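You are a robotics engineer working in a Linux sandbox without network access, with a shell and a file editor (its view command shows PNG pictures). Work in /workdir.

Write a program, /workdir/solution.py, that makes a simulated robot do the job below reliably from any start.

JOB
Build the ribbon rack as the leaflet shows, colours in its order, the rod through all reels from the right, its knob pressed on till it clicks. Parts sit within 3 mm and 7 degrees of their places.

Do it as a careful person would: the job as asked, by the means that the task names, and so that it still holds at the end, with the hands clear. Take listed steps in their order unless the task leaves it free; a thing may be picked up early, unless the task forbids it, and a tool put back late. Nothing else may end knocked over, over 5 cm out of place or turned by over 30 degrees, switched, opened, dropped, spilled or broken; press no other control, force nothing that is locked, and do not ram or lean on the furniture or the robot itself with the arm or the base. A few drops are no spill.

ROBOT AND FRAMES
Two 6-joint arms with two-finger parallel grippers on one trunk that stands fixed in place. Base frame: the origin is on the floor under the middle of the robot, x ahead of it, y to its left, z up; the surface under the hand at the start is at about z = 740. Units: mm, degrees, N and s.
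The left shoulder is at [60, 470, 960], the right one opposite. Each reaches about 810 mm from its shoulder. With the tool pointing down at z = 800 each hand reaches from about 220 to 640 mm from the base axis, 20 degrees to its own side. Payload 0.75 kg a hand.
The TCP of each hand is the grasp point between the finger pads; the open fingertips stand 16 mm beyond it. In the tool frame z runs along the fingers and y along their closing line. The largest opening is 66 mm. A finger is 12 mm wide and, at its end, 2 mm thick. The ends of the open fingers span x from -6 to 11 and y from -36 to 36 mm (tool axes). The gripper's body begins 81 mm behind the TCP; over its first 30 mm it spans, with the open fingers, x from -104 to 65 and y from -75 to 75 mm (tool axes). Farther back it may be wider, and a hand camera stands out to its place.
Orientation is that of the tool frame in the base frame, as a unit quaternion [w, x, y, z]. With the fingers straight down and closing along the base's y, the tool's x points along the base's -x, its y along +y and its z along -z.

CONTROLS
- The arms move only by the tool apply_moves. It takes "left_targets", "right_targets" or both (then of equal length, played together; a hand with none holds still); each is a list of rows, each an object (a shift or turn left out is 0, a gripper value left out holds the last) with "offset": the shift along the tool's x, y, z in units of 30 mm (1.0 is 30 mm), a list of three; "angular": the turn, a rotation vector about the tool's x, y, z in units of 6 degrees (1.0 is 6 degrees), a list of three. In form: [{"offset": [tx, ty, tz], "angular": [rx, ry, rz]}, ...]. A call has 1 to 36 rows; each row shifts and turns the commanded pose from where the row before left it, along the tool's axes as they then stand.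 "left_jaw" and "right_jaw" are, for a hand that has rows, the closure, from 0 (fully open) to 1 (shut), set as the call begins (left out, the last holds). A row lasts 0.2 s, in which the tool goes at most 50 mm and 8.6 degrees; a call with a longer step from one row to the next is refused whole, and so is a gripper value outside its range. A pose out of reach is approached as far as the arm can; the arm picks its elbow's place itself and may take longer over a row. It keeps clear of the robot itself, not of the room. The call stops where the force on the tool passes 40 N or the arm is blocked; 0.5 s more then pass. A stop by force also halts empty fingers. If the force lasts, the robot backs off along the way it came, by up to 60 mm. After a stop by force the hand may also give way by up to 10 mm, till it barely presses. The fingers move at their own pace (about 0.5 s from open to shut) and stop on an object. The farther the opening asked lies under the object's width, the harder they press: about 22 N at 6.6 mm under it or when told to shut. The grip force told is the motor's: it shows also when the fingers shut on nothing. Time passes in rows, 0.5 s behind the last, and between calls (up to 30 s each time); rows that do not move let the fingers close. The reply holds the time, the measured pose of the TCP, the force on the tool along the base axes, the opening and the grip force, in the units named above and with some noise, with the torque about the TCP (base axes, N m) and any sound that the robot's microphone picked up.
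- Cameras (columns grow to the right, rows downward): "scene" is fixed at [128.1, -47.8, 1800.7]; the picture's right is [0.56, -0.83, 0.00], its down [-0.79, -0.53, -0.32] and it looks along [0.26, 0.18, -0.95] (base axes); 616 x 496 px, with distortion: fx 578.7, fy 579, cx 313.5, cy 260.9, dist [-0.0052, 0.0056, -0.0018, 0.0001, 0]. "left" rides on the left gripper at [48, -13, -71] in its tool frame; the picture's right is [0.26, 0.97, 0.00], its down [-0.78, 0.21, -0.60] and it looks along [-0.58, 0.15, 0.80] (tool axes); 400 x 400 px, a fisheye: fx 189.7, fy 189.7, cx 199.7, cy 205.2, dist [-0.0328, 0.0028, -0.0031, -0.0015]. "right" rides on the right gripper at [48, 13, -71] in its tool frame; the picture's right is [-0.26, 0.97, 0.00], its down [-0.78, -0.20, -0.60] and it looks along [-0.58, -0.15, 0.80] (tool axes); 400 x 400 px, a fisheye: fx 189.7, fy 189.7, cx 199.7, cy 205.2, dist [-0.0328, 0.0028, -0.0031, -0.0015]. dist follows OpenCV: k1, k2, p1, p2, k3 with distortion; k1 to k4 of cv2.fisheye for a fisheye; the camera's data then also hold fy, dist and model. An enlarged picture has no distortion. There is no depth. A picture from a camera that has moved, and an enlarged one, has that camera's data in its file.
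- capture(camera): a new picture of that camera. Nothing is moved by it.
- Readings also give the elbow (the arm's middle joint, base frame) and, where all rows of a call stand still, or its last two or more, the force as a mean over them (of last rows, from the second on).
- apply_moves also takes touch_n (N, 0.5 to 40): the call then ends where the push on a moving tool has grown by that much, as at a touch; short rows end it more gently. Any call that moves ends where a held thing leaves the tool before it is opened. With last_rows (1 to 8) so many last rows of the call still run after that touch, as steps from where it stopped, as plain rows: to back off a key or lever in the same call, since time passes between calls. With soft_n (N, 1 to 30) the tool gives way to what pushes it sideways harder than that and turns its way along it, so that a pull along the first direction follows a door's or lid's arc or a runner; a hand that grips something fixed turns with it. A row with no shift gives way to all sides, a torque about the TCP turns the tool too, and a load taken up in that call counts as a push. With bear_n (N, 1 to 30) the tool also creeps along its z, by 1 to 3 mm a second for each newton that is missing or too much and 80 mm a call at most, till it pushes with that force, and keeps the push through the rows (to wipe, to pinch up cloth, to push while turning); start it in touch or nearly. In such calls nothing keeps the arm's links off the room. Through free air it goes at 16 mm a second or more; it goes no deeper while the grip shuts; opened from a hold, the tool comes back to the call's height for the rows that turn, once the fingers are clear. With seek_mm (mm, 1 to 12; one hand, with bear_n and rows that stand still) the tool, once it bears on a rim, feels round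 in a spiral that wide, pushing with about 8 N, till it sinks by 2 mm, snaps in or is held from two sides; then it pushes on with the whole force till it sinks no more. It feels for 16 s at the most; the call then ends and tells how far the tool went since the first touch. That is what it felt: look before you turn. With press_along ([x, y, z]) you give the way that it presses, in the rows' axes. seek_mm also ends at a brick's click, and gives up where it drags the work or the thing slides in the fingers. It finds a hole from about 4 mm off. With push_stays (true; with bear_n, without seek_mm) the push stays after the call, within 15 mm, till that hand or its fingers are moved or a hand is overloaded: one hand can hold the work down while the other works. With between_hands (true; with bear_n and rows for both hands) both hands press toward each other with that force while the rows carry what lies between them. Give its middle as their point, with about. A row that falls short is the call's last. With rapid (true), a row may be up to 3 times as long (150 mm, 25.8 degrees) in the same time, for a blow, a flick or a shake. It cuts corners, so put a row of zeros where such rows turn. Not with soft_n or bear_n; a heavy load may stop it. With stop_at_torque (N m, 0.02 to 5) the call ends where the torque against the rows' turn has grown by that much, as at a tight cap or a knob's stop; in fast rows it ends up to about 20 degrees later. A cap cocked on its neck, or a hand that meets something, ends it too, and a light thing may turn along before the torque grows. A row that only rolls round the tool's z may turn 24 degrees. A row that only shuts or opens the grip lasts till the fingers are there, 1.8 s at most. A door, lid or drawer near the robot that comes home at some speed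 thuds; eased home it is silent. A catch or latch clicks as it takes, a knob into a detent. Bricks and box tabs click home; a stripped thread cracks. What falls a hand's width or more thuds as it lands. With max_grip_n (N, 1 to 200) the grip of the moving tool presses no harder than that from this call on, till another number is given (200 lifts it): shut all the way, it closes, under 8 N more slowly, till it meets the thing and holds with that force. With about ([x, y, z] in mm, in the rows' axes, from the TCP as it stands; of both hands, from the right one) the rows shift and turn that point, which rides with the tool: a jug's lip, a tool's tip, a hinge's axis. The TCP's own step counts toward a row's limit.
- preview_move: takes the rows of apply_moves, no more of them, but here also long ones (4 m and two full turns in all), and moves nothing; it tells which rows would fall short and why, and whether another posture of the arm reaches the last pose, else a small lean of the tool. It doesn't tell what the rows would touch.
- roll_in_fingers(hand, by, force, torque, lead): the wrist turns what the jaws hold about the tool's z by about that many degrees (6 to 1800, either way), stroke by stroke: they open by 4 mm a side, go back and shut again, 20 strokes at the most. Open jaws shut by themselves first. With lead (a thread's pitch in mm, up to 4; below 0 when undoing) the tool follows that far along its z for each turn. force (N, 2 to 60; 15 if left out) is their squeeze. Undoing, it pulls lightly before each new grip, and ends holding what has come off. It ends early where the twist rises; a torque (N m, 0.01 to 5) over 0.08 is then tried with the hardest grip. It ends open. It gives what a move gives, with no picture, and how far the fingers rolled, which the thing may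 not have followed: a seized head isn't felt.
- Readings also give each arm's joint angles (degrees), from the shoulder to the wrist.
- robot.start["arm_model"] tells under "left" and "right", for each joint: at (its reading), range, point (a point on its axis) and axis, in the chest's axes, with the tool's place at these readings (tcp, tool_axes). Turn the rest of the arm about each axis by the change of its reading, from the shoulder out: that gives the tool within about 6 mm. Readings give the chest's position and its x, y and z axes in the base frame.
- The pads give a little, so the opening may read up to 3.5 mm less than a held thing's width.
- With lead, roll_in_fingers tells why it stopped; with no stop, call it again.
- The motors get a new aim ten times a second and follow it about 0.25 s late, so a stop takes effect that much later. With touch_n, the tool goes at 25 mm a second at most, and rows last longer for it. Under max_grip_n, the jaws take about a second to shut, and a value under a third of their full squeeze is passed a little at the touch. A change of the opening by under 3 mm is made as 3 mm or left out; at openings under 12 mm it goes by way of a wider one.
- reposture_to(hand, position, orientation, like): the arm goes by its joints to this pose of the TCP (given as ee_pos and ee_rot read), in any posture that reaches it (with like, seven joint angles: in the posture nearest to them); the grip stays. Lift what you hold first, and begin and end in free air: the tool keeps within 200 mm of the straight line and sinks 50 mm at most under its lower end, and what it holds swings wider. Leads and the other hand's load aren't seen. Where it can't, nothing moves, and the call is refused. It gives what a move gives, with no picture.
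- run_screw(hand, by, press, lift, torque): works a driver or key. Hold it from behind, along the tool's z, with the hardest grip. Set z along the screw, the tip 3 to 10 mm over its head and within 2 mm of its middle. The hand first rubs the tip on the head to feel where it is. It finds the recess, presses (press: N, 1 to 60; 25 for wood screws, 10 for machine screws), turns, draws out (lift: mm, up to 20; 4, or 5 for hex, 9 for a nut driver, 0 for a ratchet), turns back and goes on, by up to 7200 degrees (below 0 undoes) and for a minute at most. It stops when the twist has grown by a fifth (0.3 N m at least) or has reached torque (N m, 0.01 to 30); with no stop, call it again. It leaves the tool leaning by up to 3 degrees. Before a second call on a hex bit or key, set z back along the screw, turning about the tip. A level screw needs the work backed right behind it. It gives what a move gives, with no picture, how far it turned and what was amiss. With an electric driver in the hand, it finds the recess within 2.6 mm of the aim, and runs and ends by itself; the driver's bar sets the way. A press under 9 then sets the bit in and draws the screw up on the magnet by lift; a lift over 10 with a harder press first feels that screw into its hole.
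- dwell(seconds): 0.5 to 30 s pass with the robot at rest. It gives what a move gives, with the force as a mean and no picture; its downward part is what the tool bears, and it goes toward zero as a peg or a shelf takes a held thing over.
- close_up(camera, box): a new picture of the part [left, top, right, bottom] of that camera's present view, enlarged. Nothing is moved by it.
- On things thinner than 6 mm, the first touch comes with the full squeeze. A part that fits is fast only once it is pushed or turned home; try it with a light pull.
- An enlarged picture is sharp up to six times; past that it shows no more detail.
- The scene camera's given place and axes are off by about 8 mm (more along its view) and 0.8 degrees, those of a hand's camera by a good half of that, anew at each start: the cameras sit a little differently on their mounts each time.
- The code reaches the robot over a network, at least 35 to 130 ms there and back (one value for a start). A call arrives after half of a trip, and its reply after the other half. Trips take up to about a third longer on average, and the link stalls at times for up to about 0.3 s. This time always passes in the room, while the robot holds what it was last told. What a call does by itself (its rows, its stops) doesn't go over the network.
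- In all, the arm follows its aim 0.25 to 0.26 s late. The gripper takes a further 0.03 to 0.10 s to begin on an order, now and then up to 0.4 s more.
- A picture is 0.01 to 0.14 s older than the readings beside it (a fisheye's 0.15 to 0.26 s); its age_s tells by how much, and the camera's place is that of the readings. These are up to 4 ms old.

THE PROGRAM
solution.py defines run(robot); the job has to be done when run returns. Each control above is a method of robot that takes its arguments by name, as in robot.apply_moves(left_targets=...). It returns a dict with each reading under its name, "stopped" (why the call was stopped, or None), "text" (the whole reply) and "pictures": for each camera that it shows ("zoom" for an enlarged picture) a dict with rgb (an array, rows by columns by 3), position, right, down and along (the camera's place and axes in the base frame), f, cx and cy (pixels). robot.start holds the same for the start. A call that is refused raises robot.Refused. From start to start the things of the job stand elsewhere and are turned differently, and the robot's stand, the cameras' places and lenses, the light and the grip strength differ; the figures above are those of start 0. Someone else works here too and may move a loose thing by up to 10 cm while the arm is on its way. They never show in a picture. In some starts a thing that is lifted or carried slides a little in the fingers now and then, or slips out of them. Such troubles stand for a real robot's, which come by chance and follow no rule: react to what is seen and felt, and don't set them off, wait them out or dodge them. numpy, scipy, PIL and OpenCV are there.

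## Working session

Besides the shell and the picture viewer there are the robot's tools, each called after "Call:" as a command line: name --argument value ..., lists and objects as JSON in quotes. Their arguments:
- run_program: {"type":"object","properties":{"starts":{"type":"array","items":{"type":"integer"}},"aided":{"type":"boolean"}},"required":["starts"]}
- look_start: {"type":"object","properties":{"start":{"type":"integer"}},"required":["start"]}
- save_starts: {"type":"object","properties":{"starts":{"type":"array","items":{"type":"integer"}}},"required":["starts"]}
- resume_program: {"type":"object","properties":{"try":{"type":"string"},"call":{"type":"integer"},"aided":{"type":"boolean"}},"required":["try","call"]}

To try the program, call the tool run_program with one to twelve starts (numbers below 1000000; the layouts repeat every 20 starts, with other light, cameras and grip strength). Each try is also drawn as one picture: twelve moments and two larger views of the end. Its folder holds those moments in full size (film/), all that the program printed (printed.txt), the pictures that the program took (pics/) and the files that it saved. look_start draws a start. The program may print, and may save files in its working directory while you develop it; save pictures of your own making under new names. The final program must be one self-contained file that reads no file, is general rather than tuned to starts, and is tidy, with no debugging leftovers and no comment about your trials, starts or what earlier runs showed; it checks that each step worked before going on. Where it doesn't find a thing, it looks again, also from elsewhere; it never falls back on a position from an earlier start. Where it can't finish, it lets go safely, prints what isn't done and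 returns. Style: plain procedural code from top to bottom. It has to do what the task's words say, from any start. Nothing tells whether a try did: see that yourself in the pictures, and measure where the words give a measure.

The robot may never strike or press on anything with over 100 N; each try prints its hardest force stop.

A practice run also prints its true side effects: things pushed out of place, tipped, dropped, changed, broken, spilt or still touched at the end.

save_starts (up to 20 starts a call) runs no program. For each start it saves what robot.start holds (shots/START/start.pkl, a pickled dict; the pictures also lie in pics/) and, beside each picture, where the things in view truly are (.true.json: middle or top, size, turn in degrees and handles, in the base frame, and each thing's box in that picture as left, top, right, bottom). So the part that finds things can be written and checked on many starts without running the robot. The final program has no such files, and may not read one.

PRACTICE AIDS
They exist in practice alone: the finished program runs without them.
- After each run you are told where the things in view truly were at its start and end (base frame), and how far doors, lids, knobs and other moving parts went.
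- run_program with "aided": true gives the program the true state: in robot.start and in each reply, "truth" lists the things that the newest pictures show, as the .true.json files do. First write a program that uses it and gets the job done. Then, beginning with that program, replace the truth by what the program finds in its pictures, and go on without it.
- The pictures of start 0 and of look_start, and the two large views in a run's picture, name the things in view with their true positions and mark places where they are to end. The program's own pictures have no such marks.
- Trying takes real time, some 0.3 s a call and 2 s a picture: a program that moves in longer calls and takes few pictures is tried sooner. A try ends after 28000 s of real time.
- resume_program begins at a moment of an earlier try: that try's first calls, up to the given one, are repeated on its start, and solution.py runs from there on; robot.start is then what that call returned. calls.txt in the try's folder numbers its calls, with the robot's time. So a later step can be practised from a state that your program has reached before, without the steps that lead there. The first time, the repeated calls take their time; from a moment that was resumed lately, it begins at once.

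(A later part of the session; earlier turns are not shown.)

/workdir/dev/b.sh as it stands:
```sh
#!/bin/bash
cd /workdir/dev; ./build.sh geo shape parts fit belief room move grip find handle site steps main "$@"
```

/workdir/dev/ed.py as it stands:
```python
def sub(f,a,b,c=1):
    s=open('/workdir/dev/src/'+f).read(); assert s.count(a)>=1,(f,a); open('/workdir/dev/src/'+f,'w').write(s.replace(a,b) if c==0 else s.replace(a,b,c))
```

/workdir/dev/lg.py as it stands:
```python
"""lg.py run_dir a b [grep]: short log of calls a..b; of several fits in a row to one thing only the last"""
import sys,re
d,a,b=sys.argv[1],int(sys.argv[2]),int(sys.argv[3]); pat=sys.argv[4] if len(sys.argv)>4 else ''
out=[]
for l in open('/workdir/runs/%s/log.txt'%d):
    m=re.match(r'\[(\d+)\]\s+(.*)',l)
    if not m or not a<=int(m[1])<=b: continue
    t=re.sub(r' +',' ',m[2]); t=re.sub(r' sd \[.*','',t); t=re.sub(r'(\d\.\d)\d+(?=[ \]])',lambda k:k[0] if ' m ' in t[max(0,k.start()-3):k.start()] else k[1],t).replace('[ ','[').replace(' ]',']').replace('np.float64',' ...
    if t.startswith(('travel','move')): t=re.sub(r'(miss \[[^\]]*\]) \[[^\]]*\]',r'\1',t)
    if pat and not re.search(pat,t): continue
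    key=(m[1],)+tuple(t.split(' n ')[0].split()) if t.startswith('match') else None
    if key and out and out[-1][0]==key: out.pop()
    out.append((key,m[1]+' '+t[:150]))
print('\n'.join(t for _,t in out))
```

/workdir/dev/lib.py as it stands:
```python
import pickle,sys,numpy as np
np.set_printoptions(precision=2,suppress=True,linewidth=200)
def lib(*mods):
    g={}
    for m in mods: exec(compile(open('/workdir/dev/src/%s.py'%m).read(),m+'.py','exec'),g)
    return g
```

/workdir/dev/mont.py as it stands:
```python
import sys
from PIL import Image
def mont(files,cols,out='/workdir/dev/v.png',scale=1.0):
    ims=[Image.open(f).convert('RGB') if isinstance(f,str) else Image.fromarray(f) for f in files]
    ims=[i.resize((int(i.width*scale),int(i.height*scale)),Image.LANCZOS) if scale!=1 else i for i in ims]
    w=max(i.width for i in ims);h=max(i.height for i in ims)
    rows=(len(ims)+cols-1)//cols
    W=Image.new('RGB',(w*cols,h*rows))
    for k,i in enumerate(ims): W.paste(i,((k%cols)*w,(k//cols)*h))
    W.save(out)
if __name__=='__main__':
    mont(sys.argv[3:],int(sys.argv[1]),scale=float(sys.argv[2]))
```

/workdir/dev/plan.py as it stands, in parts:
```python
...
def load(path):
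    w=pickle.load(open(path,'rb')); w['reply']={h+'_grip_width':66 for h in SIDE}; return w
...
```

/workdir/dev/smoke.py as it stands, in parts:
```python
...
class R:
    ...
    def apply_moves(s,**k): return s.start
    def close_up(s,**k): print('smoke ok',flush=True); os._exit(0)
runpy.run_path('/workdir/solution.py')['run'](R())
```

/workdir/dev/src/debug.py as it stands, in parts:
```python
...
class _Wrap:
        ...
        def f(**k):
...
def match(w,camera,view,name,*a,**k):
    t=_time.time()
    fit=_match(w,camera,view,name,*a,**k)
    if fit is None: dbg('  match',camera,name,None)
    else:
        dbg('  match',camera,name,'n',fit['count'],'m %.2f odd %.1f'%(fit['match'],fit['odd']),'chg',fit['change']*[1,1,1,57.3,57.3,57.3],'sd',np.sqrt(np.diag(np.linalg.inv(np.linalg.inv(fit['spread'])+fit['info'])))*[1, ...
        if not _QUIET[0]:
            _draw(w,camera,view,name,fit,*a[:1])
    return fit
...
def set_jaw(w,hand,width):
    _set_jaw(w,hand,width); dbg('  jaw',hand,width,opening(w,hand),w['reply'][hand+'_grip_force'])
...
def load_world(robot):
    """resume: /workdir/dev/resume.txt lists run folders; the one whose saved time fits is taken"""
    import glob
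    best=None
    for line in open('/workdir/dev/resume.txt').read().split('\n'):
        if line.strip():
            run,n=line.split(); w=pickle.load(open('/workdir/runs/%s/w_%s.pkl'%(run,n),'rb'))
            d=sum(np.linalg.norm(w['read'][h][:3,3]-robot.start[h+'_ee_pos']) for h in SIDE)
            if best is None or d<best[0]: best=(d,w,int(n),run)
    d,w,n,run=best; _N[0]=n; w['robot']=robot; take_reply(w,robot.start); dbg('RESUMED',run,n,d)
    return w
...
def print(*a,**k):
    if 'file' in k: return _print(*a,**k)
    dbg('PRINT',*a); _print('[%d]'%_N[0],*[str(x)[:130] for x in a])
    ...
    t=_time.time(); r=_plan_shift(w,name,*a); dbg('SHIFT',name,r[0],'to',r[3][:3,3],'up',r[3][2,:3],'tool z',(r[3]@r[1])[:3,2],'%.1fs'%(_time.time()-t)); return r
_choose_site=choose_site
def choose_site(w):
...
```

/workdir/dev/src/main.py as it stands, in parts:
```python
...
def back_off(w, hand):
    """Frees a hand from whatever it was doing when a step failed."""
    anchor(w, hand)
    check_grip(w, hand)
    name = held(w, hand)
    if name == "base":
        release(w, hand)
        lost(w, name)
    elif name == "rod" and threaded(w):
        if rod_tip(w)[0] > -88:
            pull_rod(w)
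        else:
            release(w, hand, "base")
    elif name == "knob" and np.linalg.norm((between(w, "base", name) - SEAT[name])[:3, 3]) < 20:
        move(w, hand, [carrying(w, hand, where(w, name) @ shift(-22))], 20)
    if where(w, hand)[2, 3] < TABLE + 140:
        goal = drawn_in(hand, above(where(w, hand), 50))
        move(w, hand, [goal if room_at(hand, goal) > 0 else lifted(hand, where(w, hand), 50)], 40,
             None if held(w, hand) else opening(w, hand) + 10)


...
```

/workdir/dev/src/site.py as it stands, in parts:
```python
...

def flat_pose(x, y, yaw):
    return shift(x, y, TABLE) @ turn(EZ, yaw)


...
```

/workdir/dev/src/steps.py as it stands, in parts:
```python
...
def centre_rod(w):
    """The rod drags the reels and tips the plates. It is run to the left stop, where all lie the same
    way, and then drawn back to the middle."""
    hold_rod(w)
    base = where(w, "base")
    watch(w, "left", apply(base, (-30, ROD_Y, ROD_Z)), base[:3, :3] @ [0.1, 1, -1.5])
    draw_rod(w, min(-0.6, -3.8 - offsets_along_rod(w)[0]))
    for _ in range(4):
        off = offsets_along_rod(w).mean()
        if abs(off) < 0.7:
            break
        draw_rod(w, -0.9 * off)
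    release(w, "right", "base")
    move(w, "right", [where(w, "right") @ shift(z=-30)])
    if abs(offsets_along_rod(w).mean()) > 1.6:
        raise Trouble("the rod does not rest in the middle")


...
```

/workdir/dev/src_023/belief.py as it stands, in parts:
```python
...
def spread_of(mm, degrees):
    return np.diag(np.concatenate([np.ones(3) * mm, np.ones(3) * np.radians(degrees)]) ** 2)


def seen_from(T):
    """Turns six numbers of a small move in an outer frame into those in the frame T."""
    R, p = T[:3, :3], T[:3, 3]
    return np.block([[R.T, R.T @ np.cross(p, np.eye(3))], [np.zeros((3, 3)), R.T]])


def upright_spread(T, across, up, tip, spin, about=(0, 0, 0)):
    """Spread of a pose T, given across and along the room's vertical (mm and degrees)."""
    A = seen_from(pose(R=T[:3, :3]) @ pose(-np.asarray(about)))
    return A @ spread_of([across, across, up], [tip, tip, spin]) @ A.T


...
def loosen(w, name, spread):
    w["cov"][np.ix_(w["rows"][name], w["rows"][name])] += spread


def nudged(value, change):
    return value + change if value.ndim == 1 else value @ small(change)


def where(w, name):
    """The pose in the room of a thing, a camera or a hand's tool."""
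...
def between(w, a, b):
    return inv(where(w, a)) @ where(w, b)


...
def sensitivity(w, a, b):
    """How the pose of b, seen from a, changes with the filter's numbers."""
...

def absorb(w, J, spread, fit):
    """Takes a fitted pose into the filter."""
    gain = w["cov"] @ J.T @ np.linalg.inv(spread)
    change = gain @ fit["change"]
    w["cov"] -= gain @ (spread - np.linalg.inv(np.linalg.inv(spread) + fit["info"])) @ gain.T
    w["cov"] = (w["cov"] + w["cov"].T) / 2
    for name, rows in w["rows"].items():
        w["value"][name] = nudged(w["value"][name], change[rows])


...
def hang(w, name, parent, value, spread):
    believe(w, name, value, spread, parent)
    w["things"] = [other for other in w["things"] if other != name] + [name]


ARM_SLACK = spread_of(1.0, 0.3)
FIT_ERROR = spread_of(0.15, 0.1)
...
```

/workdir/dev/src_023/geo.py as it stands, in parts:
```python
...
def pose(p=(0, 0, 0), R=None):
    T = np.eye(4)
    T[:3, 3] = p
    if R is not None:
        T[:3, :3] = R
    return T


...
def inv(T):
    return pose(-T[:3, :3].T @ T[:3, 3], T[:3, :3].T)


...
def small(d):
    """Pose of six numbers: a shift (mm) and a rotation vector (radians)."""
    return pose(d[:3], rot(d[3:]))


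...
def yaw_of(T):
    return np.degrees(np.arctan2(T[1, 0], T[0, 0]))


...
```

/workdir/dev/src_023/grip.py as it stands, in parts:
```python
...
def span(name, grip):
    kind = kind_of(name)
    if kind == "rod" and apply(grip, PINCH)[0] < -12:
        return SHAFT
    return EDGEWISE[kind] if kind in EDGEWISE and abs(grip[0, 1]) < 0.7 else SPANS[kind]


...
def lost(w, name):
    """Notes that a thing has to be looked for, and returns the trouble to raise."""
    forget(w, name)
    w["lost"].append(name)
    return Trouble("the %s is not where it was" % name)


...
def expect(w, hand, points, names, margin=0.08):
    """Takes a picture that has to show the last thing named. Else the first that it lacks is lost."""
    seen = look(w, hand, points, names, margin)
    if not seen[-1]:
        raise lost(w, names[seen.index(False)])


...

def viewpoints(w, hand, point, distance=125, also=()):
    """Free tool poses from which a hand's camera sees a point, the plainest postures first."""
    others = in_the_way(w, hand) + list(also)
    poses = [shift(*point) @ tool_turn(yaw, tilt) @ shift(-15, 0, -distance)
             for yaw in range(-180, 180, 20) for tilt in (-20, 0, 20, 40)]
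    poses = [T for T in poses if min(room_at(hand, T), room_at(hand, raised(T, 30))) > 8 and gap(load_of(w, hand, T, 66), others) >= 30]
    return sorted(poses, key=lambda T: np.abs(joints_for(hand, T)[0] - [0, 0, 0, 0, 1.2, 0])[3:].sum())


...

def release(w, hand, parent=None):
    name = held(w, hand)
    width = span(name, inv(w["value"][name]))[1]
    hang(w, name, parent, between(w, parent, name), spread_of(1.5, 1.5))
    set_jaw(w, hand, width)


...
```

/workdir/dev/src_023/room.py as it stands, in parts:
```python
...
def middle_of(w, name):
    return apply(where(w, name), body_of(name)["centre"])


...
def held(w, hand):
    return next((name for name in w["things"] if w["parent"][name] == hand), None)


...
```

```bash
cd /workdir/dev; cat > t_err.py <<'E'
import pickle,glob,re,json,numpy as np,os
from lib import lib
g=lib('geo','shape','parts','fit','belief','room'); globals().update(g)
for d in sorted(glob.glob('/workdir/runs/02[236]_start*')):
    try: st=pickle.load(open(d+'/calls.pkl','rb'))['start']
    except Exception: continue
    k=int(d.split('start')[1])%20
    tr=st.get('truth') or json.load(open('/workdir/shots/%d/pics/000_scene.true.json'%k))['things']
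    ws=sorted(glob.glob(d+'/w_*.pkl'),key=lambda f:int(f.split('w_')[1][:-4]))
    ws=[pickle.load(open(f,'rb')) for f in ws]
    first=[w for w in ws if w.get('todo')=='laying the base']
    if not first: continue
    cr=[t for t in tr if 'cradle' in t['name'] or 'rail' in t['name'] or 'reel' in t['name'] and 'satin' in t['name']]
    s=os.path.basename(d)+' cam %s'%st['pictures']['scene']['position']
    for w in (first[0],ws[-1]):
        if 'rest' not in w['value']: continue
        e=[]
        for n,key in (('stand','stand'),('rest','rest')):
            t=[t for t in tr if key in t['name']]
            if t: e.append(np.round(middle_of(w,n)[:2]-t[0]['centre'][:2],1))
        J=sensitivity(w,None,'stand'); s+=' | %s sd %.1f'%(' '.join(map(str,e)),np.sqrt((J@w['cov']@J.T)[0,0]))
    print(s)
E
python3 t_err.py; python3 -c "
import json; print([t['name'] for t in json.load(open('/workdir/shots/0/pics/000_scene.true.json'))['things']])"
```

```text
022_start0 cam [ 128.1  -47.8 1800.7] | [-16.4   7.8] sd 2.5 | [-2.3  2.7] sd 0.6
022_start10 cam [ 102.1  -94.3 1764.4] |  sd 1.9 |  sd 0.7
022_start13 cam [  76.7  -74.9 1778.7] | [ 10.1 -11.1] sd 2.3 | [-0.3 -0.6] sd 0.5
022_start14 cam [   6.8  -32.8 2129. ] |  sd 3.9 |  sd 0.6
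022_start2 cam [  18.2  185.4 1719.4] | [ 8.1 -6.5] sd 3.4 | [-5.6  4. ] sd 0.6
022_start3 cam [ 129.3 -272.7 2091.5] | [-6.8  9.8] sd 2.4 | [-5.2 -1.1] sd 0.7
022_start4 cam [  64.    49.2 1770.2] | [  2.1 -11.5] sd 1.8 | [ 6.9 -3.9] sd 0.6
022_start5 cam [ 134.7  724.9 1408.4] |  sd 4.2 |  sd 0.7
022_start6 cam [ -57.7  284.3 2055.2] | [12.8  5.7] sd 3.9 | [5.2 0.3] sd 0.7
022_start7 cam [ 174.3 -310.9 1724.6] |  sd 1.8 |  sd 0.9
022_start9 cam [-236.2 -453.1 1465.5] | [-10.5   3.4] sd 3.2 | [ 2.3 -4.9] sd 0.7
023_start1 cam [ 226.8  792.8 1385.8] | [-8.3  1.1] sd 1.1 | [-5.2  0.1] sd 0.4
023_start11 cam [ 221.7  104.1 1769.2] | [-1.1 -5. ] sd 0.7 | [-1.  -3.5] sd 0.5
023_start12 cam [  93.6  -50.1 1751.2] |  sd 1.0 |  sd 0.6
023_start13 cam [  76.7  -74.9 1778.7] | [ 0.9 -6.1] sd 1.9 | [-1.1 -0.8] sd 0.6
023_start15 cam [  92.6 -282.4 2086.5] |  sd 0.6 |  sd 0.5
023_start16 cam [ 288.4 -700.  1551.2] | [-16.7  -8.5] sd 0.7 | [-13.8  -3.9] sd 0.5
023_start17 cam [  86.9 -301.6 2081.3] |  sd 0.7 |  sd 0.5
023_start18 cam [ 290.9 -141.9 1746.1] | [ 0.8 -4.8] sd 0.9 | [ 1.8 -0.6] sd 0.5
023_start19 cam [  20.6 -391.  2051.9] |  sd 0.9 |  sd 0.5
023_start6 cam [ -57.7  284.3 2055.2] | [14.1  9.8] sd 0.6 | [12.9  4.9] sd 0.4
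023_start7 cam [ 174.3 -310.9 1724.6] |  sd 0.7 |  sd 0.5
023_start8 cam [-110.5 -178.5 2096.6] |  sd 0.9 |  sd 0.5
026_start20 cam [ 147.4   33.7 1812.2] | [  7.3 -10.3] sd 0.9 | [-0.5 -1.8] sd 0.4
026_start22 cam [  84.3   86.1 1753.1] | [-14.8 -14.6] sd 0.6 | [-10.3  -5.2] sd 0.2
026_start23 cam [-376.7 1218.5 1821.5] | [ 4.5 -8.6] sd 1.7 | [-4.8 -5.6] sd 0.8
026_start24 cam [ 208.8 -213.  1784.7] |  sd 0.8 |  sd 0.4
026_start25 cam [ 208.4  -44.3 1806.6] |  sd 0.6 |  sd 0.3
026_start26 cam [ 142.4   99.1 1780.4] |  sd 1.0 |  sd 0.5
026_start27 cam [ 270.3 -310.4 1740. ] |  sd 0.7 |  sd 0.3
026_start29 cam [ 160.1  -71.9 1817.6] | [8.3 7. ] sd 0.7 | [ 5.7 -0.3] sd 0.3
026_start31 cam [ 211.3   22.6 1782.5] | [ -5.8 -19.8] sd 0.5 | [ -0.3 -14.3] sd 0.3
026_start36 cam [ 160.6 -108.7 1806.9] | [-4.   7.9] sd 1.0 | [-1.3 -0.3] sd 0.4
026_start37 cam [  -9.2  350.4 2090.3] |  sd 0.7 |  sd 0.5
026_start38 cam [ 272.2 -651.3 1413.3] | [-19.7   0.2] sd 1.0 | [-7.8 -0.1] sd 0.6
['ribbon rack base', 'rack end', 'rack divider', 'rack divider', 'rack divider', 'rack divider', 'rack end', 'red satin reel', 'yellow satin reel', 'green satin reel', 'blue satin reel', 'purple satin reel', 'reel rod', 'guide bar', 'rod knob', 'slotted stand']
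```

```bash
cd /workdir/dev; cp -r src src_026; cat > replay.py <<'E'
"""replay.py run_dir upto [src]: runs the program on a recorded try; moves jump to the recorded readings"""
import sys,re,pickle,json,os,numpy as np
from PIL import Image
np.set_printoptions(precision=1,suppress=True,linewidth=200)
d='/workdir/runs/'+sys.argv[1]; upto=int(sys.argv[2]); src=sys.argv[3] if len(sys.argv)>3 else 'src'
V=os.environ.get('V')
g={}
for m in 'geo shape parts fit belief room move grip find handle site steps main'.split(): exec(compile(open('/workdir/dev/%s/%s.py'%(src,m)).read(),m+'.py','exec'),g)
rec=pickle.load(open(d+'/calls.pkl','rb')); calls=[c for c in rec['calls'] if not isinstance(c[2],str)]
events=[(int(m[1]),m[2]) for m in (re.match(r'\[(\d+)\]\s+(travel|move|settle|jaw)',l) for l in open(d+'/log.txt')) if m]
sites=[re.findall(r'-?\d+\.?\d*',l.replace('float64','').split('SITE')[1])[:3] for l in open(d+'/log.txt') if 'SITE' in l]
N=[0]; W=[None]; ODD=[]
class Stop(Exception): pass
def play(n):
    while N[0]<n:
        c=calls[N[0]]; N[0]+=1
        if c[0] not in ('close_up','capture'): g['take_reply'](W[0],c[2])
    if N[0]>upto: raise Stop('upto')
def ev(kind):
    def f(w,*a,**k):
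        for i,(n,e) in enumerate(events):
            if e==kind and n>=N[0]:
                if any(c[0]=='close_up' for c in calls[N[0]:n]): return True
                del events[:i+1]; play(n); return True
    return f
class R:
    class Refused(Exception): pass
    start=rec['start']
    def close_up(s,camera,box):
        n=next(i for i in range(N[0],len(calls)) if calls[i][0]=='close_up'); play(n); N[0]+=1
        if calls[n][1]['camera']!=camera: raise Stop('out of step')
        p=dict(calls[n][2]['pictures']['zoom']); p['rgb']=np.array(Image.open(d+'/pics/%03d_zoom.png'%PICS[sum(c[0]=='close_up' for c in calls[:n])]).convert('RGB'))
        return {'pictures':{'zoom':p}}
PICS=sorted(int(f.split('_')[0]) for f in os.listdir(d+'/pics') if f.endswith('zoom.png'))
def anchor(w,h): W[0]=w; w['aim'][h]=w['read'][h]
g.update(travel=ev('travel'),move=ev('move'),settle=ev('settle'),set_jaw=ev('jaw'),anchor=anchor,command=lambda *a,**k:0,follow=lambda w,*a:play(N[0]+1))
g['watch']=lambda w,*a,**k:g['travel'](w)
_vp=g['viewpoints']
g['choose_site']=lambda w:g['flat_pose'](*map(float,sites.pop(0)))
_obs=g['observe']; _abs=g['absorb']; CUR=[None]
def observe(w,camera,view,name,*a,**k):
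    CUR[0]=(camera,name); r=_obs(w,camera,view,name,*a,**k)
    if not r and V: print(N[0],camera,name,'not seen')
    return r
def absorb(w,J,spread,fit):
    _abs(w,J,spread,fit)
    if 'match' in fit:
        if CUR[0][0]!='scene': ODD.append(fit['odd'])
        if V and (V=='2' or CUR[0][0]!='scene'): print(N[0],*CUR[0],'m %.2f odd %.1f'%(fit['match'],fit['odd']),fit['change']*[1,1,1,57.3,57.3,57.3],err(w) if 'stand' in w['things'] else '')
g.update(observe=observe,absorb=absorb)
k=int(d.split('start')[1])%20
tr=rec['start'].get('truth') or json.load(open('/workdir/shots/%d/pics/000_scene.true.json'%k))['things']
B0=[t for t in tr if t['name']=='ribbon rack base'][0]['centre']; E=[t['centre'] for t in tr if t['name']=='rack end']
def err(w):
    J=g['sensitivity'](w,None,'stand'); S=J@w['cov']@J.T
    return '%s sd %.1f'%(g['middle_of'](w,'stand')[:2]-np.mean(E,axis=0)[:2] if len(E)==2 else None,np.sqrt((S[0,0]+S[1,1])/2))
out=[]
def step(name,f):
    def h(w,*a):
        if name=='laying the base' and not out: out.append(err(w))
        return f(w,*a)
    return h
g['STEPS'][:]=[(a,step(a,f),*b) for a,f,*b in g['STEPS']]
def regroup(w):
    if w['aim']: raise Stop('trouble')
    W[0]=w
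    for h in g['SIDE']: anchor(w,h)
g['regroup']=regroup
try: g['run'](R())
except Stop as e: why=e
w=W[0]
print(sys.argv[1],N[0],why,*out,'->',err(w) if 'stand' in w['value'] else '','odd med %.1f p90 %.1f max %.1f n %d'%(np.median(ODD),np.percentile(ODD,90),max(ODD),len(ODD)) if ODD else '',flush=True)
if V: print({h:np.degrees(w['value'][h+' joints']) for h in g['SIDE']})
E
time V=1 python3 replay.py 026_start31 125 src_026
```

```text
27 left left m 0.76 odd 3.8 [-2.2  6.3  2.3 -0.1 -0.   0.2] [ -6.3 -19.8] sd 0.6
29 left stand m 0.57 odd 2.4 [-19.2  -0.2  -0.   -0.    2.6   2.1] [ -6.4 -19.7] sd 0.6
31 left stand m 0.42 odd 15.3 [-3.1 -3.9 -2.4 -0.6 -1.5  0.6] [ -6.2 -19.5] sd 0.6
33 left stand m 0.50 odd 8.2 [-2.6  2.5  2.4  0.6 -0.  -0.1] [ -6.2 -19.4] sd 0.6
36 left stand m 0.57 odd 19.0 [-3.8  4.7  3.   0.8 -0.3  0.3] [ -6.7 -19.2] sd 0.6
38 left knob not seen
Trouble while laying the base: the knob is not where it was
026_start31 38 trouble [ -6.3 -19.8] sd 0.6 -> [ -6.7 -19.2] sd 0.6 odd med 8.2 p90 17.5 max 19.0 n 5
{'left': array([-1.5,  1. , -1.5, -0.8,  0.2,  1.2]), 'right': array([0., 0., 0., 0., 0., 0.])}
real	0m42.319s
user	0m42.408s
sys	0m0.733s
```

```bash
cd /workdir/dev; cat > p1.py <<'E'
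from ed import sub
sub('src/belief.py','''    """Takes a fitted pose into the filter."""
    gain = w["cov"] @ J.T @ np.linalg.inv(spread)
    change = gain @ fit["change"]
    w["cov"] -= gain @ (spread - np.linalg.inv(np.linalg.inv(spread) + fit["info"])) @ gain.T
    w["cov"] = (w["cov"] + w["cov"].T) / 2
    for name, rows in w["rows"].items():
        w["value"][name] = nudged(w["value"][name], change[rows])
''','''    """Takes a fitted pose into the filter. Each pose's doubt keeps its place and axes as the pose changes."""
    gain = w["cov"] @ J.T @ np.linalg.inv(spread)
    change = gain @ fit["change"]
    w["cov"] -= gain @ (spread - np.linalg.inv(np.linalg.inv(spread) + fit["info"])) @ gain.T
    w["cov"] = (w["cov"] + w["cov"].T) / 2
    for name, rows in w["rows"].items():
        w["value"][name] = nudged(w["value"][name], change[rows])
        if w["value"][name].ndim == 2:
            derive(w, name, seen_from(small(change[rows])) @ np.eye(len(change))[rows])
''')
sub('src/belief.py','''def absorb(w, J, spread, fit):''','''def derive(w, name, J):
    """Makes an entry's error the combination J of the filter's errors."""
    rows = w["rows"][name]
    w["cov"][rows, :] = J @ w["cov"]
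    w["cov"][:, rows] = w["cov"] @ J.T


def absorb(w, J, spread, fit):''')
sub('src/belief.py','''ARM_SLACK = spread_of''','''def leave_at(w, name, T, mm, degrees):
    """Notes that a hand has left a thing on the table at the pose T. It shares the hand's errors in the table's plane."""
    A = seen_from(pose(R=T[:3, :3]))
    derive(w, name, A @ np.diag([1, 1, 0, 0, 0, 1]) @ A.T @ sensitivity(w, None, name))
    w["value"][name], w["parent"][name] = T, None
    loosen(w, name, upright_spread(T, mm, 0.3, 0.1, degrees))


ARM_SLACK = spread_of''')
sub('src/grip.py','''def release(w, hand, parent=None):
    name = held(w, hand)
    width = span(name, inv(w["value"][name]))[1]
    hang(w, name, parent, between(w, parent, name), spread_of(1.5, 1.5))
    set_jaw(w, hand, width)
''','''def release(w, hand, T=None):
    """Lets a thing go, on the table at the pose T or else in the rack."""
    name = held(w, hand)
    width = span(name, inv(w["value"][name]))[1]
    if T is None:
        hang(w, name, "base", between(w, "base", name), spread_of(1.5, 1.5))
    else:
        leave_at(w, name, T, 4, 3)
    set_jaw(w, hand, width)
''')
sub('src/handle.py','''    release(w, hand)
    hang(w, name, None, T, upright_spread(T, 3, 0.3, 0.1, 2))
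''','''    release(w, hand, T)
''')
sub('src/site.py','''    release(w, hand)
    T = where(w, "base")
    T = flat_pose(*T[:2, 3], yaw_of(T))
    hang(w, "base", None, T, upright_spread(T, 4, 0.3, 0.1, 3))
''','''    release(w, hand, flat_pose(*where(w, "base")[:2, 3], yaw_of(where(w, "base"))))
''')
sub('src/main.py','''        release(w, hand)
        lost(w, name)''','''        release(w, hand, where(w, name))
        lost(w, name)''')
sub('src/main.py','release(w, hand, "base")','release(w, hand)')
sub('src/steps.py','release(w, hand, "base")','release(w, hand)',0)
sub('src/steps.py','release(w, "right", "base")','release(w, "right")')
E
python3 p1.py; time V=1 python3 replay.py 026_start31 125
```

```text
27 left left m 0.76 odd 3.8 [-2.2  6.3  2.3 -0.1 -0.   0.2] [ -6.3 -19.8] sd 0.6
29 left stand m 0.57 odd 2.4 [-19.2  -0.2  -0.   -0.    2.6   2.1] [ -6.4 -19.7] sd 0.6
31 left stand m 0.42 odd 15.3 [-3.1 -3.9 -2.4 -0.6 -1.5  0.6] [ -6.2 -19.5] sd 0.6
33 left stand m 0.50 odd 8.2 [-2.6  2.5  2.4  0.6 -0.  -0.1] [ -6.2 -19.4] sd 0.6
36 left stand m 0.57 odd 19.0 [-3.8  4.7  3.   0.8 -0.3  0.3] [ -6.7 -19.2] sd 0.6
38 left knob not seen
Trouble while laying the base: the knob is not where it was
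026_start31 38 trouble [ -6.3 -19.8] sd 0.6 -> [ -6.7 -19.2] sd 0.6 odd med 8.2 p90 17.5 max 19.0 n 5
{'left': array([-1.5,  1. , -1.5, -0.8,  0.2,  1.2]), 'right': array([0., 0., 0., 0., 0., 0.])}Traceback (most recent call last):
  File "/workdir/dev/p1.py", line 2, in <module>
    sub('src/belief.py','''    """Takes a fitted pose into the filter."""
    ~~~^^^^^^^^^^^^^^^^^^^^^^^^^^^^^^^^^^^^^^^^^^^^^^^^^^^^^^^^^^^^^^^^^^
        gain = w["cov"] @ J.T @ np.linalg.inv(spread)
        ^^^^^^^^^^^^^^^^^^^^^^^^^^^^^^^^^^^^^^^^^^^^^
    ...<13 lines>...
                derive(w, name, seen_from(small(change[rows])) @ np.eye(len(change))[rows])
                ^^^^^^^^^^^^^^^^^^^^^^^^^^^^^^^^^^^^^^^^^^^^^^^^^^^^^^^^^^^^^^^^^^^^^^^^^^^
    ''')
    ^^^^
  File "/workdir/dev/ed.py", line 2, in sub
    s=open('/workdir/dev/src/'+f).read(); assert s.count(a)>=1,(f,a); open('/workdir/dev/src/'+f,'w').write(s.replace(a,b) if c==0 else s.replace(a,b,c))
      ~~~~^^^^^^^^^^^^^^^^^^^^^^^
FileNotFoundError: [Errno 2] No such file or directory: '/workdir/dev/src/src/belief.py'

real	0m45.010s
user	0m45.328s
sys	0m0.586s
```

```bash
cd /workdir/dev; sed -i "s#'src/#'#" p1.py; python3 p1.py && time V=1 python3 replay.py 026_start31 125
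```

```text
27 left left m 0.76 odd 3.8 [-2.2  6.3  2.3 -0.1 -0.   0.2] [ -0.6 -19.9] sd 4.4
29 left stand m 0.55 odd 3.2 [-17.8  -5.9  -0.6   0.    2.4   2.8] [ -4.5 -15.8] sd 3.4
31 left stand m 0.46 odd 7.7 [-3.2 -2.9 -1.6 -0.4 -1.4  0.4] [ -3.4 -10.8] sd 2.9
33 left stand m 0.52 odd 7.0 [-2.7  2.   2.3  0.6  0.   0.1] [-3.9 -9.5] sd 2.8
36 left stand m 0.58 odd 8.7 [-3.   3.3  2.4  0.8 -0.2  0.4] [-6.1 -7.2] sd 2.6
38 left knob m 0.67 odd 3.1 [-1.3 -3.  -1.6 -0.   0.  -0.2] [-4.9 -5.9] sd 2.4
026_start31 43 out of step [ -0.6 -19.9] sd 4.4 -> [-4.9 -5.9] sd 2.4 odd med 5.4 p90 8.2 max 8.7 n 6
{'left': array([-0.4,  0.1, -0.1, -0.7,  0.1,  2.6]), 'right': array([0., 0., 0., 0., 0., 0.])}
real	0m50.986s
user	0m51.481s
sys	0m0.543s
```

```bash
cd /workdir/dev; export OMP_NUM_THREADS=1 OPENBLAS_NUM_THREADS=1; sed -i "s/E=\[t\['centre'\] for t in tr if t\['name'\]=='rack end'\]/E=[t['centre'] for t in json.load(open('\/workdir\/shots\/%d\/pics\/000_scene.true.json'%k))['things']+tr if t['name']=='rack end']; E=[e for i,e in enumerate(E) if all(np.linalg.norm(np.subtract(e,f))>9 for f in E[:i])]/" replay.py; time (for s in 20 22 24 25 26 27 29 36 37 38; do echo 026_start$s 130; done | xargs -P2 -L1 python3 replay.py 2>&1 | grep -v Trouble | cut -c1-200)
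```

```text
026_start22 97 trouble [ 7.1 -7.5] sd 4.8 -> [-4.7  1.6] sd 1.1 odd med 2.0 p90 5.3 max 11.2 n 29
026_start20 106 trouble [ 0.6 -5.4] sd 4.9 -> [-1.6  0.4] sd 1.1 odd med 1.1 p90 4.2 max 7.7 n 41
026_start24 124 trouble [-4.2  0.2] sd 5.6 -> [6.8 0.5] sd 1.1 odd med 1.3 p90 8.8 max 12.5 n 44
026_start25 48 out of step [6.7 3.2] sd 4.9 -> [0.6 0.6] sd 3.5 odd med 2.8 p90 5.7 max 6.8 n 8
026_start26 59 out of step [ 2.1 -3.7] sd 4.7 -> [2.3 0.9] sd 3.1 odd med 1.3 p90 2.2 max 2.3 n 7
026_start27 27 out of step [12.   2.1] sd 5.1 -> [12.   2.1] sd 5.1 
026_start29 86 trouble [4.1 5.6] sd 5.2 -> [ 6.8 -6.2] sd 1.2 odd med 1.6 p90 5.6 max 8.3 n 29
026_start36 37 out of step [-0.1  1.4] sd 5.1 -> [  6.5 -11.2] sd 3.6 odd med 3.9 p90 17.2 max 25.3 n 5
026_start38 25 out of step -> [-16.3   6. ] sd 6.6 odd med 1.4 p90 1.4 max 1.4 n 1
026_start37 131 upto [-1.   7.8] sd 5.3 -> [-2.9  3.7] sd 2.4 odd med 0.9 p90 6.5 max 23.1 n 52
real	4m11.222s
user	7m53.273s
sys	0m5.407s
```

```bash
cd /workdir/dev; export OMP_NUM_THREADS=1 OPENBLAS_NUM_THREADS=1; (V=1 python3 replay.py 026_start36 60 > /tmp/a.txt &  V=1 python3 replay.py 026_start37 130 > /tmp/b.txt; wait); cat /tmp/a.txt; head -14 /tmp/b.txt;  awk '$7>8 || $8>8' /tmp/b.txt | grep -E "odd ([0-9]{2}|[89])\." ; tail -1 /tmp/b.txt; python3 lg.py 026_start36 26 60 'match|SITE|SHIFT|PRINT'
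```

```text
27 right right m 0.82 odd 5.1 [ 4.9 -5.  -6.1 -0.   0.1 -0. ] [-0.1  1.4] sd 5.1
29 right base m 0.67 odd 25.3 [ 3.7 -6.7 -1.  -6.6  2.5 -3.2] [ 6.7 -8.2] sd 3.8
31 right base m 0.63 odd 3.9 [ 1.7  1.7  1.9 -0.   0.3  0.3] [ 6.9 -9.4] sd 3.7
33 right base m 0.70 odd 2.4 [-0.6 -0.2  1.6 -0.3  0.3  0.1] [  6.6 -10.4] sd 3.6
35 right base m 0.72 odd 3.6 [-1.4  1.5  1.  -0.1  0.5  0.1] [  6.5 -11.2] sd 3.6
026_start36 37 out of step [-0.1  1.4] sd 5.1 -> [  6.5 -11.2] sd 3.6 odd med 3.9 p90 17.2 max 25.3 n 5
{'left': array([0., 0., 0., 0., 0., 0.]), 'right': array([ 2. , -0. ,  0.5, -8. , -0.6,  1.7])}
27 left left m 0.78 odd 8.5 [ 3.4 -1.6 -0.9  0.1 -0.2  1.1] [-1.   7.8] sd 5.3
29 left base m 0.72 odd 6.6 [11.4 -0.7  1.2  3.   1.8 -9.6] [-4.4  5.2] sd 3.5
31 left base m 0.74 odd 3.4 [1.2 2.6 0.1 0.2 0.3 0.1] [-3.7  4.3] sd 3.4
34 left base m 0.73 odd 1.4 [0.2 1.5 0.3 0.1 0.2 0.1] [-3.4  3.6] sd 3.3
36 left base m 0.66 odd 1.0 [-0.6 -0.4 -0.  -0.3 -0.2  0. ] [-2.5  4.1] sd 3.1
38 left base m 0.72 odd 1.7 [-0.1  1.2  0.4  0.1 -0.3 -0.2] [-2.7  3.4] sd 2.9
40 left base m 0.63 odd 1.0 [ 0.1  0.4  0.4 -0.  -0.1 -0.1] [-2.6  3.3] sd 2.9
46 left base m 0.74 odd 0.2 [ 0.1  0.8 -0.1 -0.1 -0.1 -0. ] [-2.5  3.3] sd 2.9
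48 left base m 0.72 odd 0.1 [ 0.1  0.2  0.   0.1 -0.   0.1] [-2.4  3.4] sd 2.9
50 left base m 0.68 odd 0.4 [ 0.3 -0.1 -0.   0.1 -0.1 -0.1] [-2.4  3.5] sd 2.9
56 left base m 0.74 odd 0.0 [-0.1  0.1  0.1 -0.   0.   0. ] [-2.4  3.5] sd 2.8
58 left base m 0.72 odd 0.3 [ 0.1  0.  -0.2  0.  -0.1  0. ] [-2.4  3.5] sd 2.8
60 left base m 0.68 odd 0.2 [ 0.   0.1  0.1  0.  -0.1 -0.1] [-2.4  3.5] sd 2.8
66 left base m 0.74 odd 0.2 [ 0.5  0.8  0.4  0.  -0.   0.2] [-2.4  3.5] sd 2.8
27 left left m 0.78 odd 8.5 [ 3.4 -1.6 -0.9  0.1 -0.2  1.1] [-1.   7.8] sd 5.3
75 left end 1 m 0.52 odd 23.1 [ 1.1 -0.3 -3.6 -0.3 -0.6 -0.4] [-2.7  3.6] sd 2.7
113 left divider 0 m 0.57 odd 10.3 [ 1.  -1.9 -1.8 -0.5  0.1  0.5] [-2.9  3.8] sd 2.5
125 left divider 0 m 0.63 odd 15.0 [-5.  -1.  -0.9 -0.9  4.   1. ] [-2.9  3.8] sd 2.4
{'left': array([ 0.8, -0. ,  0. , -0.4,  1.2, -8.7]), 'right': array([0., 0., 0., 0., 0., 0.])}
26 SITE (([370., 10.]), (-95.0)) now [491.7 -51.9] -111.59817048450313
27 match right right n 107 m 0.82 odd 5.1 chg [4.8 -5.0 -6.0 -0.0 0.1 -0.0]
29 match right base n 826 m 0.67 odd 39.8 chg [7.9 -5.0 -1.0 -6.6 2.4 -3.4]
31 match right base n 834 m 0.63 odd 11.2 chg [4.0 2.7 0.8 0.1 0.2 0.3]
33 match right base n 841 m 0.69 odd 10.7 chg [-0.5 1.6 2.9 -0.3 0.6 0.0]
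35 match right base n 816 m 0.72 odd 8.6 chg [-2.2 1.1 1.9 -0.1 0.9 0.1]
35 SITE (([370., 10.]), (-95.0)) now [491.5 -54.5] -111.37959294891377
37 match right base n 725 m 0.73 odd 3.4 chg [-0.5 -0.9 0.1 -0.0 0.5 0.2]
39 match right base n 622 m 0.68 odd 2.8 chg [-0.4 -0.6 0.4 0.0 0.2 0.1]
45 match right base n 725 m 0.75 odd 4.4 chg [-0.3 1.1 1.9 -0.0 0.3 -0.0]
45 SITE (([376.68, 2.7]), (-95.78559550992136)) now [376.6 2.7] -95.78559550992136
47 match left left n 87 m 0.74 odd 6.8 chg [5.8 -3.1 -9.9 0.1 0.2 0.2]
49 match left base n 865 m 0.69 odd 4.1 chg [15.4 8.2 5.6 2.1 -1.3 0.0]
51 match left base n 811 m 0.67 odd 1.2 chg [0.8 0.8 -0.3 0.2 0.2 0.2]
54 match left base n 834 m 0.56 odd 1.0 chg [1.3 0.6 -0.3 0.1 -0.0 0.2]
56 match left base n 896 m 0.60 odd 1.1 chg [1.0 0.3 1.1 0.2 0.0 -0.0]
59 match left stand n 81 m 0.67 odd 7.8 chg [-0.2 -4.7 0.0 -0.2 0.3 0.2]
59 match left end 1 n 193 m 0.48 odd 2.3 chg [-0.1 0.7 0.0 0.2 -0.0 -0.0]
```

```bash
cd /workdir/dev; for s in 27 36; do echo == $s; python3 lg.py 026_start$s 60 2000 'STEP|PRINT|FOUND|TRUE|SHIFT' | awk '!s[substr($0,index($0," "))]++' | tail -12; done
```

```text
== 27
121 PRINT Trouble while setting in the divider 0: stopped in row 14 (left hand): the held thing left the tool; the commanded pose is now the measured one
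122 PRINT Trouble while setting in the divider 0: the divider 0 has slipped out of the fingers
133 FOUND divider 0 scene [346.2 -240. 750.9] yaw -2.5 up [0.0 1. 0.0]
134 TRUE divider 0 (([-79.5, -293.5, -1.2]), [424.0, 17.0, 753.0], -103.0, 106)
135 SHIFT divider 0 right to [460. -60. 740.] up [0. 0. 1.] tool z [0. 0.7 -0.7] 6.5s
159 PRINT Trouble while setting in the divider 0: the divider 0 is not where it was
264 TRUE divider 0 (([-287.6, 290.9, -13.]), [503.0, 211.0, 783.0], -103.0, 0)
264 PRINT Trouble while setting in the divider 0: no camera shows the divider 0
340 FOUND divider 0 right [286.7 -224. 745.] yaw -137.5 up [1. -0.0 -0.0]
341 TRUE divider 0 (([-108.9, -242.5, -8.9]), [394.0, -18.0, 753.0], -9.0, 97)
342 PRINT Trouble while setting in the divider 0: no hand can lay the divider 0 where it is handy
350 PRINT Not done: setting in the divider 0, setting in the divider 1, setting in the divider 2, setting in the divider 3, setting in the reel 0, setting
== 36
86 STEP setting in the end 0
105 STEP setting in the divider 0
121 STEP setting in the divider 1
139 STEP setting in the divider 2
148 PRINT Trouble while setting in the divider 2: stopped in row 18 (left hand): the held thing left the tool; the commanded pose is now the measured one
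149 PRINT Trouble while setting in the divider 2: the divider 2 has slipped out of the fingers
240 TRUE divider 2 (([-204., -44., -15.]), [394.0, 14.0, 785.0], -96.0, 0)
240 PRINT Trouble while setting in the divider 2: no camera shows the divider 2
258 FOUND divider 2 right [183.6 28.2 801.2] yaw -179.5 up [-0.3 -0.8 -0.3]
259 TRUE divider 2 (([-205.9, -19.5, 2.8]), [394.0, 14.0, 785.0], -96.0, 0)
260 PRINT Trouble while setting in the divider 2: no hand can lay the divider 2 where it is handy
270 PRINT Not done: setting in the divider 2, setting in the divider 3, setting in the reel 0, setting in the reel 1, setting in the reel 2, setting in th
```

```bash
cd /workdir/dev; python3 lg.py 026_start27 114 160 | cut -c1-130; ls ../runs/026_start27 | grep -E "ov_01[2-5]" | tr '\n' ' '; ls ../runs/026_start27/pics | grep -E "^0[5-7].*png" | tr '\n' ' '
```

```text
114 move left at [488.3 108.3 818.6] miss [0.2 -1.1 0.7] F [0.4, 0.0, 0.6] w 20.0
115 match left stand n 245 m 0.63 odd 2.4 chg [0.5 -0.0 0.5 0.2 -0.1 0.0]
115 match left divider 0 n 130 m 0.66 odd 0.7 chg [0.0 0.0 -0.1 -0. 0.1 -0.0]
117 settle left True 2 from [-0.8 -1.5 -0.9] [0.1 -0.2 -0.2] to [-0.0 -0.8 -1.3] [0. -0.0 0.2]
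118 jaw left 0 2.7 32.7
119 move left at [488.1 106. 847.] miss [0.7 1.2 0.9] F [1.4, 0.0, -2.3] w 2.7
120 STOPPED stopped in row 14 (left hand): the held thing left the tool; the commanded pose is now the measured one
121 PRINT Trouble while setting in the divider 0: stopped in row 14 (left hand): the held thing left the tool; the commanded pose 
121 REGROUP
122 PRINT Trouble while setting in the divider 0: the divider 0 has slipped out of the fingers
122 REGROUP
124 move left at [336. 8.4 912.1] miss [0.3 0.0 0.5] F [0.0, -0.6, -1.2] w 10.0
125 FIND divider 0
126 travel left at [215.4 531.1 1060.4] miss [-0.3 -1.1 -0.4] room 76 w 65.9 6.1s
127 match scene stand n 727 m 0.63 odd 2.4 chg [-0.2 -0.1 0.0 0.0 -0.0 0.0]
127 match scene base n 727 m 0.56 odd 5.8 chg [-1.5 -1.6 0.0 -0.0 0.0 -0.1]
127 match scene rest n 378 m 0.70 odd 3.6 chg [-0.3 -0.1 0.0 -0.0 -0.0 -0.]
127 likely 81 [(0.51, [357.0, -253.0, 774.0], -3), (0.5, [357.0, -248.0, 774.0], -3), (0.5, [354.0, -327.0, 774.0], 179)] 37.5s
127 likely 1958 [(0.33, [483.0, 69.0, 816.0], -68), (0.32, [478.0, 69.0, 817.0], -68), (0.31, [428.0, 53.0, 760.0], -77)] 146.0s
128 match scene divider 0 n 129 m 0.83 odd 12.5 chg [-12.4 2.5 -12.2 -0.5 0.4 3.4]
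129 match scene divider 0 n 167 m 0.83 odd 2.0 chg [0.0 4.4 0.0 0.2 0.0 0.2]
130 travel right at [318.4 -298. 914.4] miss [0.2 0.1 -1.5] room 66 w 65.9 3.0s
131 match right rest n 131 m 0.45 odd 17.1 chg [-5.3 3.5 1.3 0.5 0.8 0.0]
131 match right divider 0 n 87 m 0.35 odd 52.6 chg [-0.5 -29.0 -0.7 -0.9 0.1 0.0]
132 travel right at [349.9 -247.6 914.] miss [-1.1 2.1 -1.1] room 46 w 65.9 4.0s
133 match right rest n 318 m 0.68 odd 6.7 chg [-3.7 0.9 -0.2 0.1 0.4 -0.3]
133 match right divider 0 n 109 m 0.42 odd 1.7 chg [0.2 -0.9 -0.0 -0.4 -0.1 -0.0]
133 FOUND divider 0 scene [346.2 -240. 750.9] yaw -2.5 up [0.0 1. 0.0]
134 TRUE divider 0 (([-79.5, -293.5, -1.2]), [424.0, 17.0, 753.0], -103.0, 106)
134 STEP setting in the divider 0
135 travel right at [215. -528.7 1061.4] miss [0.1 -1.2 -1.4] room 76 w 65.9 5.5s
135 SHIFT divider 0 right to [460. -60. 740.] up [0. 0. 1.] tool z [0. 0.7 -0.7] 6.5s
135 GRASP right divider 0 ease 6.4 z [0.0 0.6 -0.7] y [1. -0.0 0.0]
136 travel right at [340.8 -301.5 815.3] miss [-1.1 -0.4 -1.0] room 87 w 20.2 5.6s
137 match right divider 0 n 100 m 0.64 odd 59.8 chg [7.8 -1.9 0.2 0.1 0.0 -1.1]
138 move right at [342.7 -302.3 768.] miss [0.9 -0.4 0.5] F [-1.7, 0.3, 1.6] w 20.2
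139 match right divider 0 n 110 m 0.37 odd 4.4 chg [0.7 -0.1 1.1 -0.1 -0.2 -0.2]
142 settle right True 3 from [-1.0 1.7 -1.7] [-0.2 -0.2 0.2] to [0.0 -0.5 0.1] [0.0 -0.1 0.0]
143 jaw right 0 6.5 32.9
144 move right at [344.4 -302.7 798.1] miss [-1.1 0.3 0.8] F [2.6, 0.3, -3.5] w 6.5
145 travel right at [456.2 -76.6 828.3] miss [4.2 -0.5 -1.0] room 79 w 6.5 8.6s
146 match right divider 0 n 124 m 0.48 odd 45.2 chg [2.2 2.3 1.7 2.0 -2.5 -3.2]
147 move right at [460.4 -78.2 808.5] miss [1.6 0.9 -0.2] F [-4.3, -2.3, 1.1] w 6.5
147 settle right True 0 from [1.6 0.9 -0.2] [0.0 -0.3 -0.0] to [1.6 0.9 -0.2] [0.0 -0.3 -0.0]
148 move right at [462.5 -77.1 801.2] miss [-0.6 -0.1 -1.5] F [-1.4, -0.1, 1.3] w 6.5
149 jaw right 20 19.7 0.0
150 move right at [464.5 -76.6 845.2] miss [-0.2 -0.3 0.8] F [0.6, -0.2, -2.3] w 19.7
151 match right divider 0 n 162 m 0.37 odd 24.0 chg [14.0 -4.2 -0.5 -0.0 -0.9 -2.2]
152 travel right at [213.4 -530.3 1058.7] miss [1.6 0.4 1.2] room 76 w 65.9 5.3s
153 GRASP left divider 0 ease 23.0 z [-0.0 -0.6 -0.7] y [1. -0.0 0.]
154 travel left at [469.8 -60.9 858.1] miss [0.6 2.0 -0.6] room 24 w 19.7 5.7s
155 match left divider 0 n 147 m 0.35 odd 19.3 chg [2.0 -0.6 -0.7 -0.0 -1.5 -0.1]
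156 move left at [469.3 -58.4 810.5] miss [0.5 -0.7 1.9] F [-0.7, 0.9, 0.5] w 19.7
157 match left divider 0 n 170 m 0.31 odd 5.5 chg [1.4 -0.0 0.6 -0.0 0.1 -0.1]
158 settle left True 1 from [-2.3 1.5 -0.6] [-0.1 -0.3 -0.2] to [-0.5 -0.3 -1.8] [0.2 -0.0 -0.1]
159 jaw left 0 0.0 25.7
159 PRINT Trouble while setting in the divider 0: the divider 0 is not where it was
159 REGROUP
ov_0127_s.jpg ov_0128_s.jpg ov_0129_s.jpg ov_0131_r.jpg ov_0133_r.jpg ov_0137_r.jpg ov_0139_r.jpg ov_0146_r.jpg ov_0151_r.jpg ov_0155_l.jpg ov_0157_l.jpg 051_zoom.png 053_zoom.png 066_zoom.png 071_zoom.png 074_zoom.png 076_zoom.png 079_zoom.png 
```

```bash
cd /workdir/dev; R=../runs/026_start27; python3 mont.py 3 0.62 $R/ov_0127_s.jpg $R/ov_0129_s.jpg $R/ov_0131_r.jpg $R/ov_0133_r.jpg $R/ov_0146_r.jpg $R/ov_0155_l.jpg
```

```text
(no output)
```

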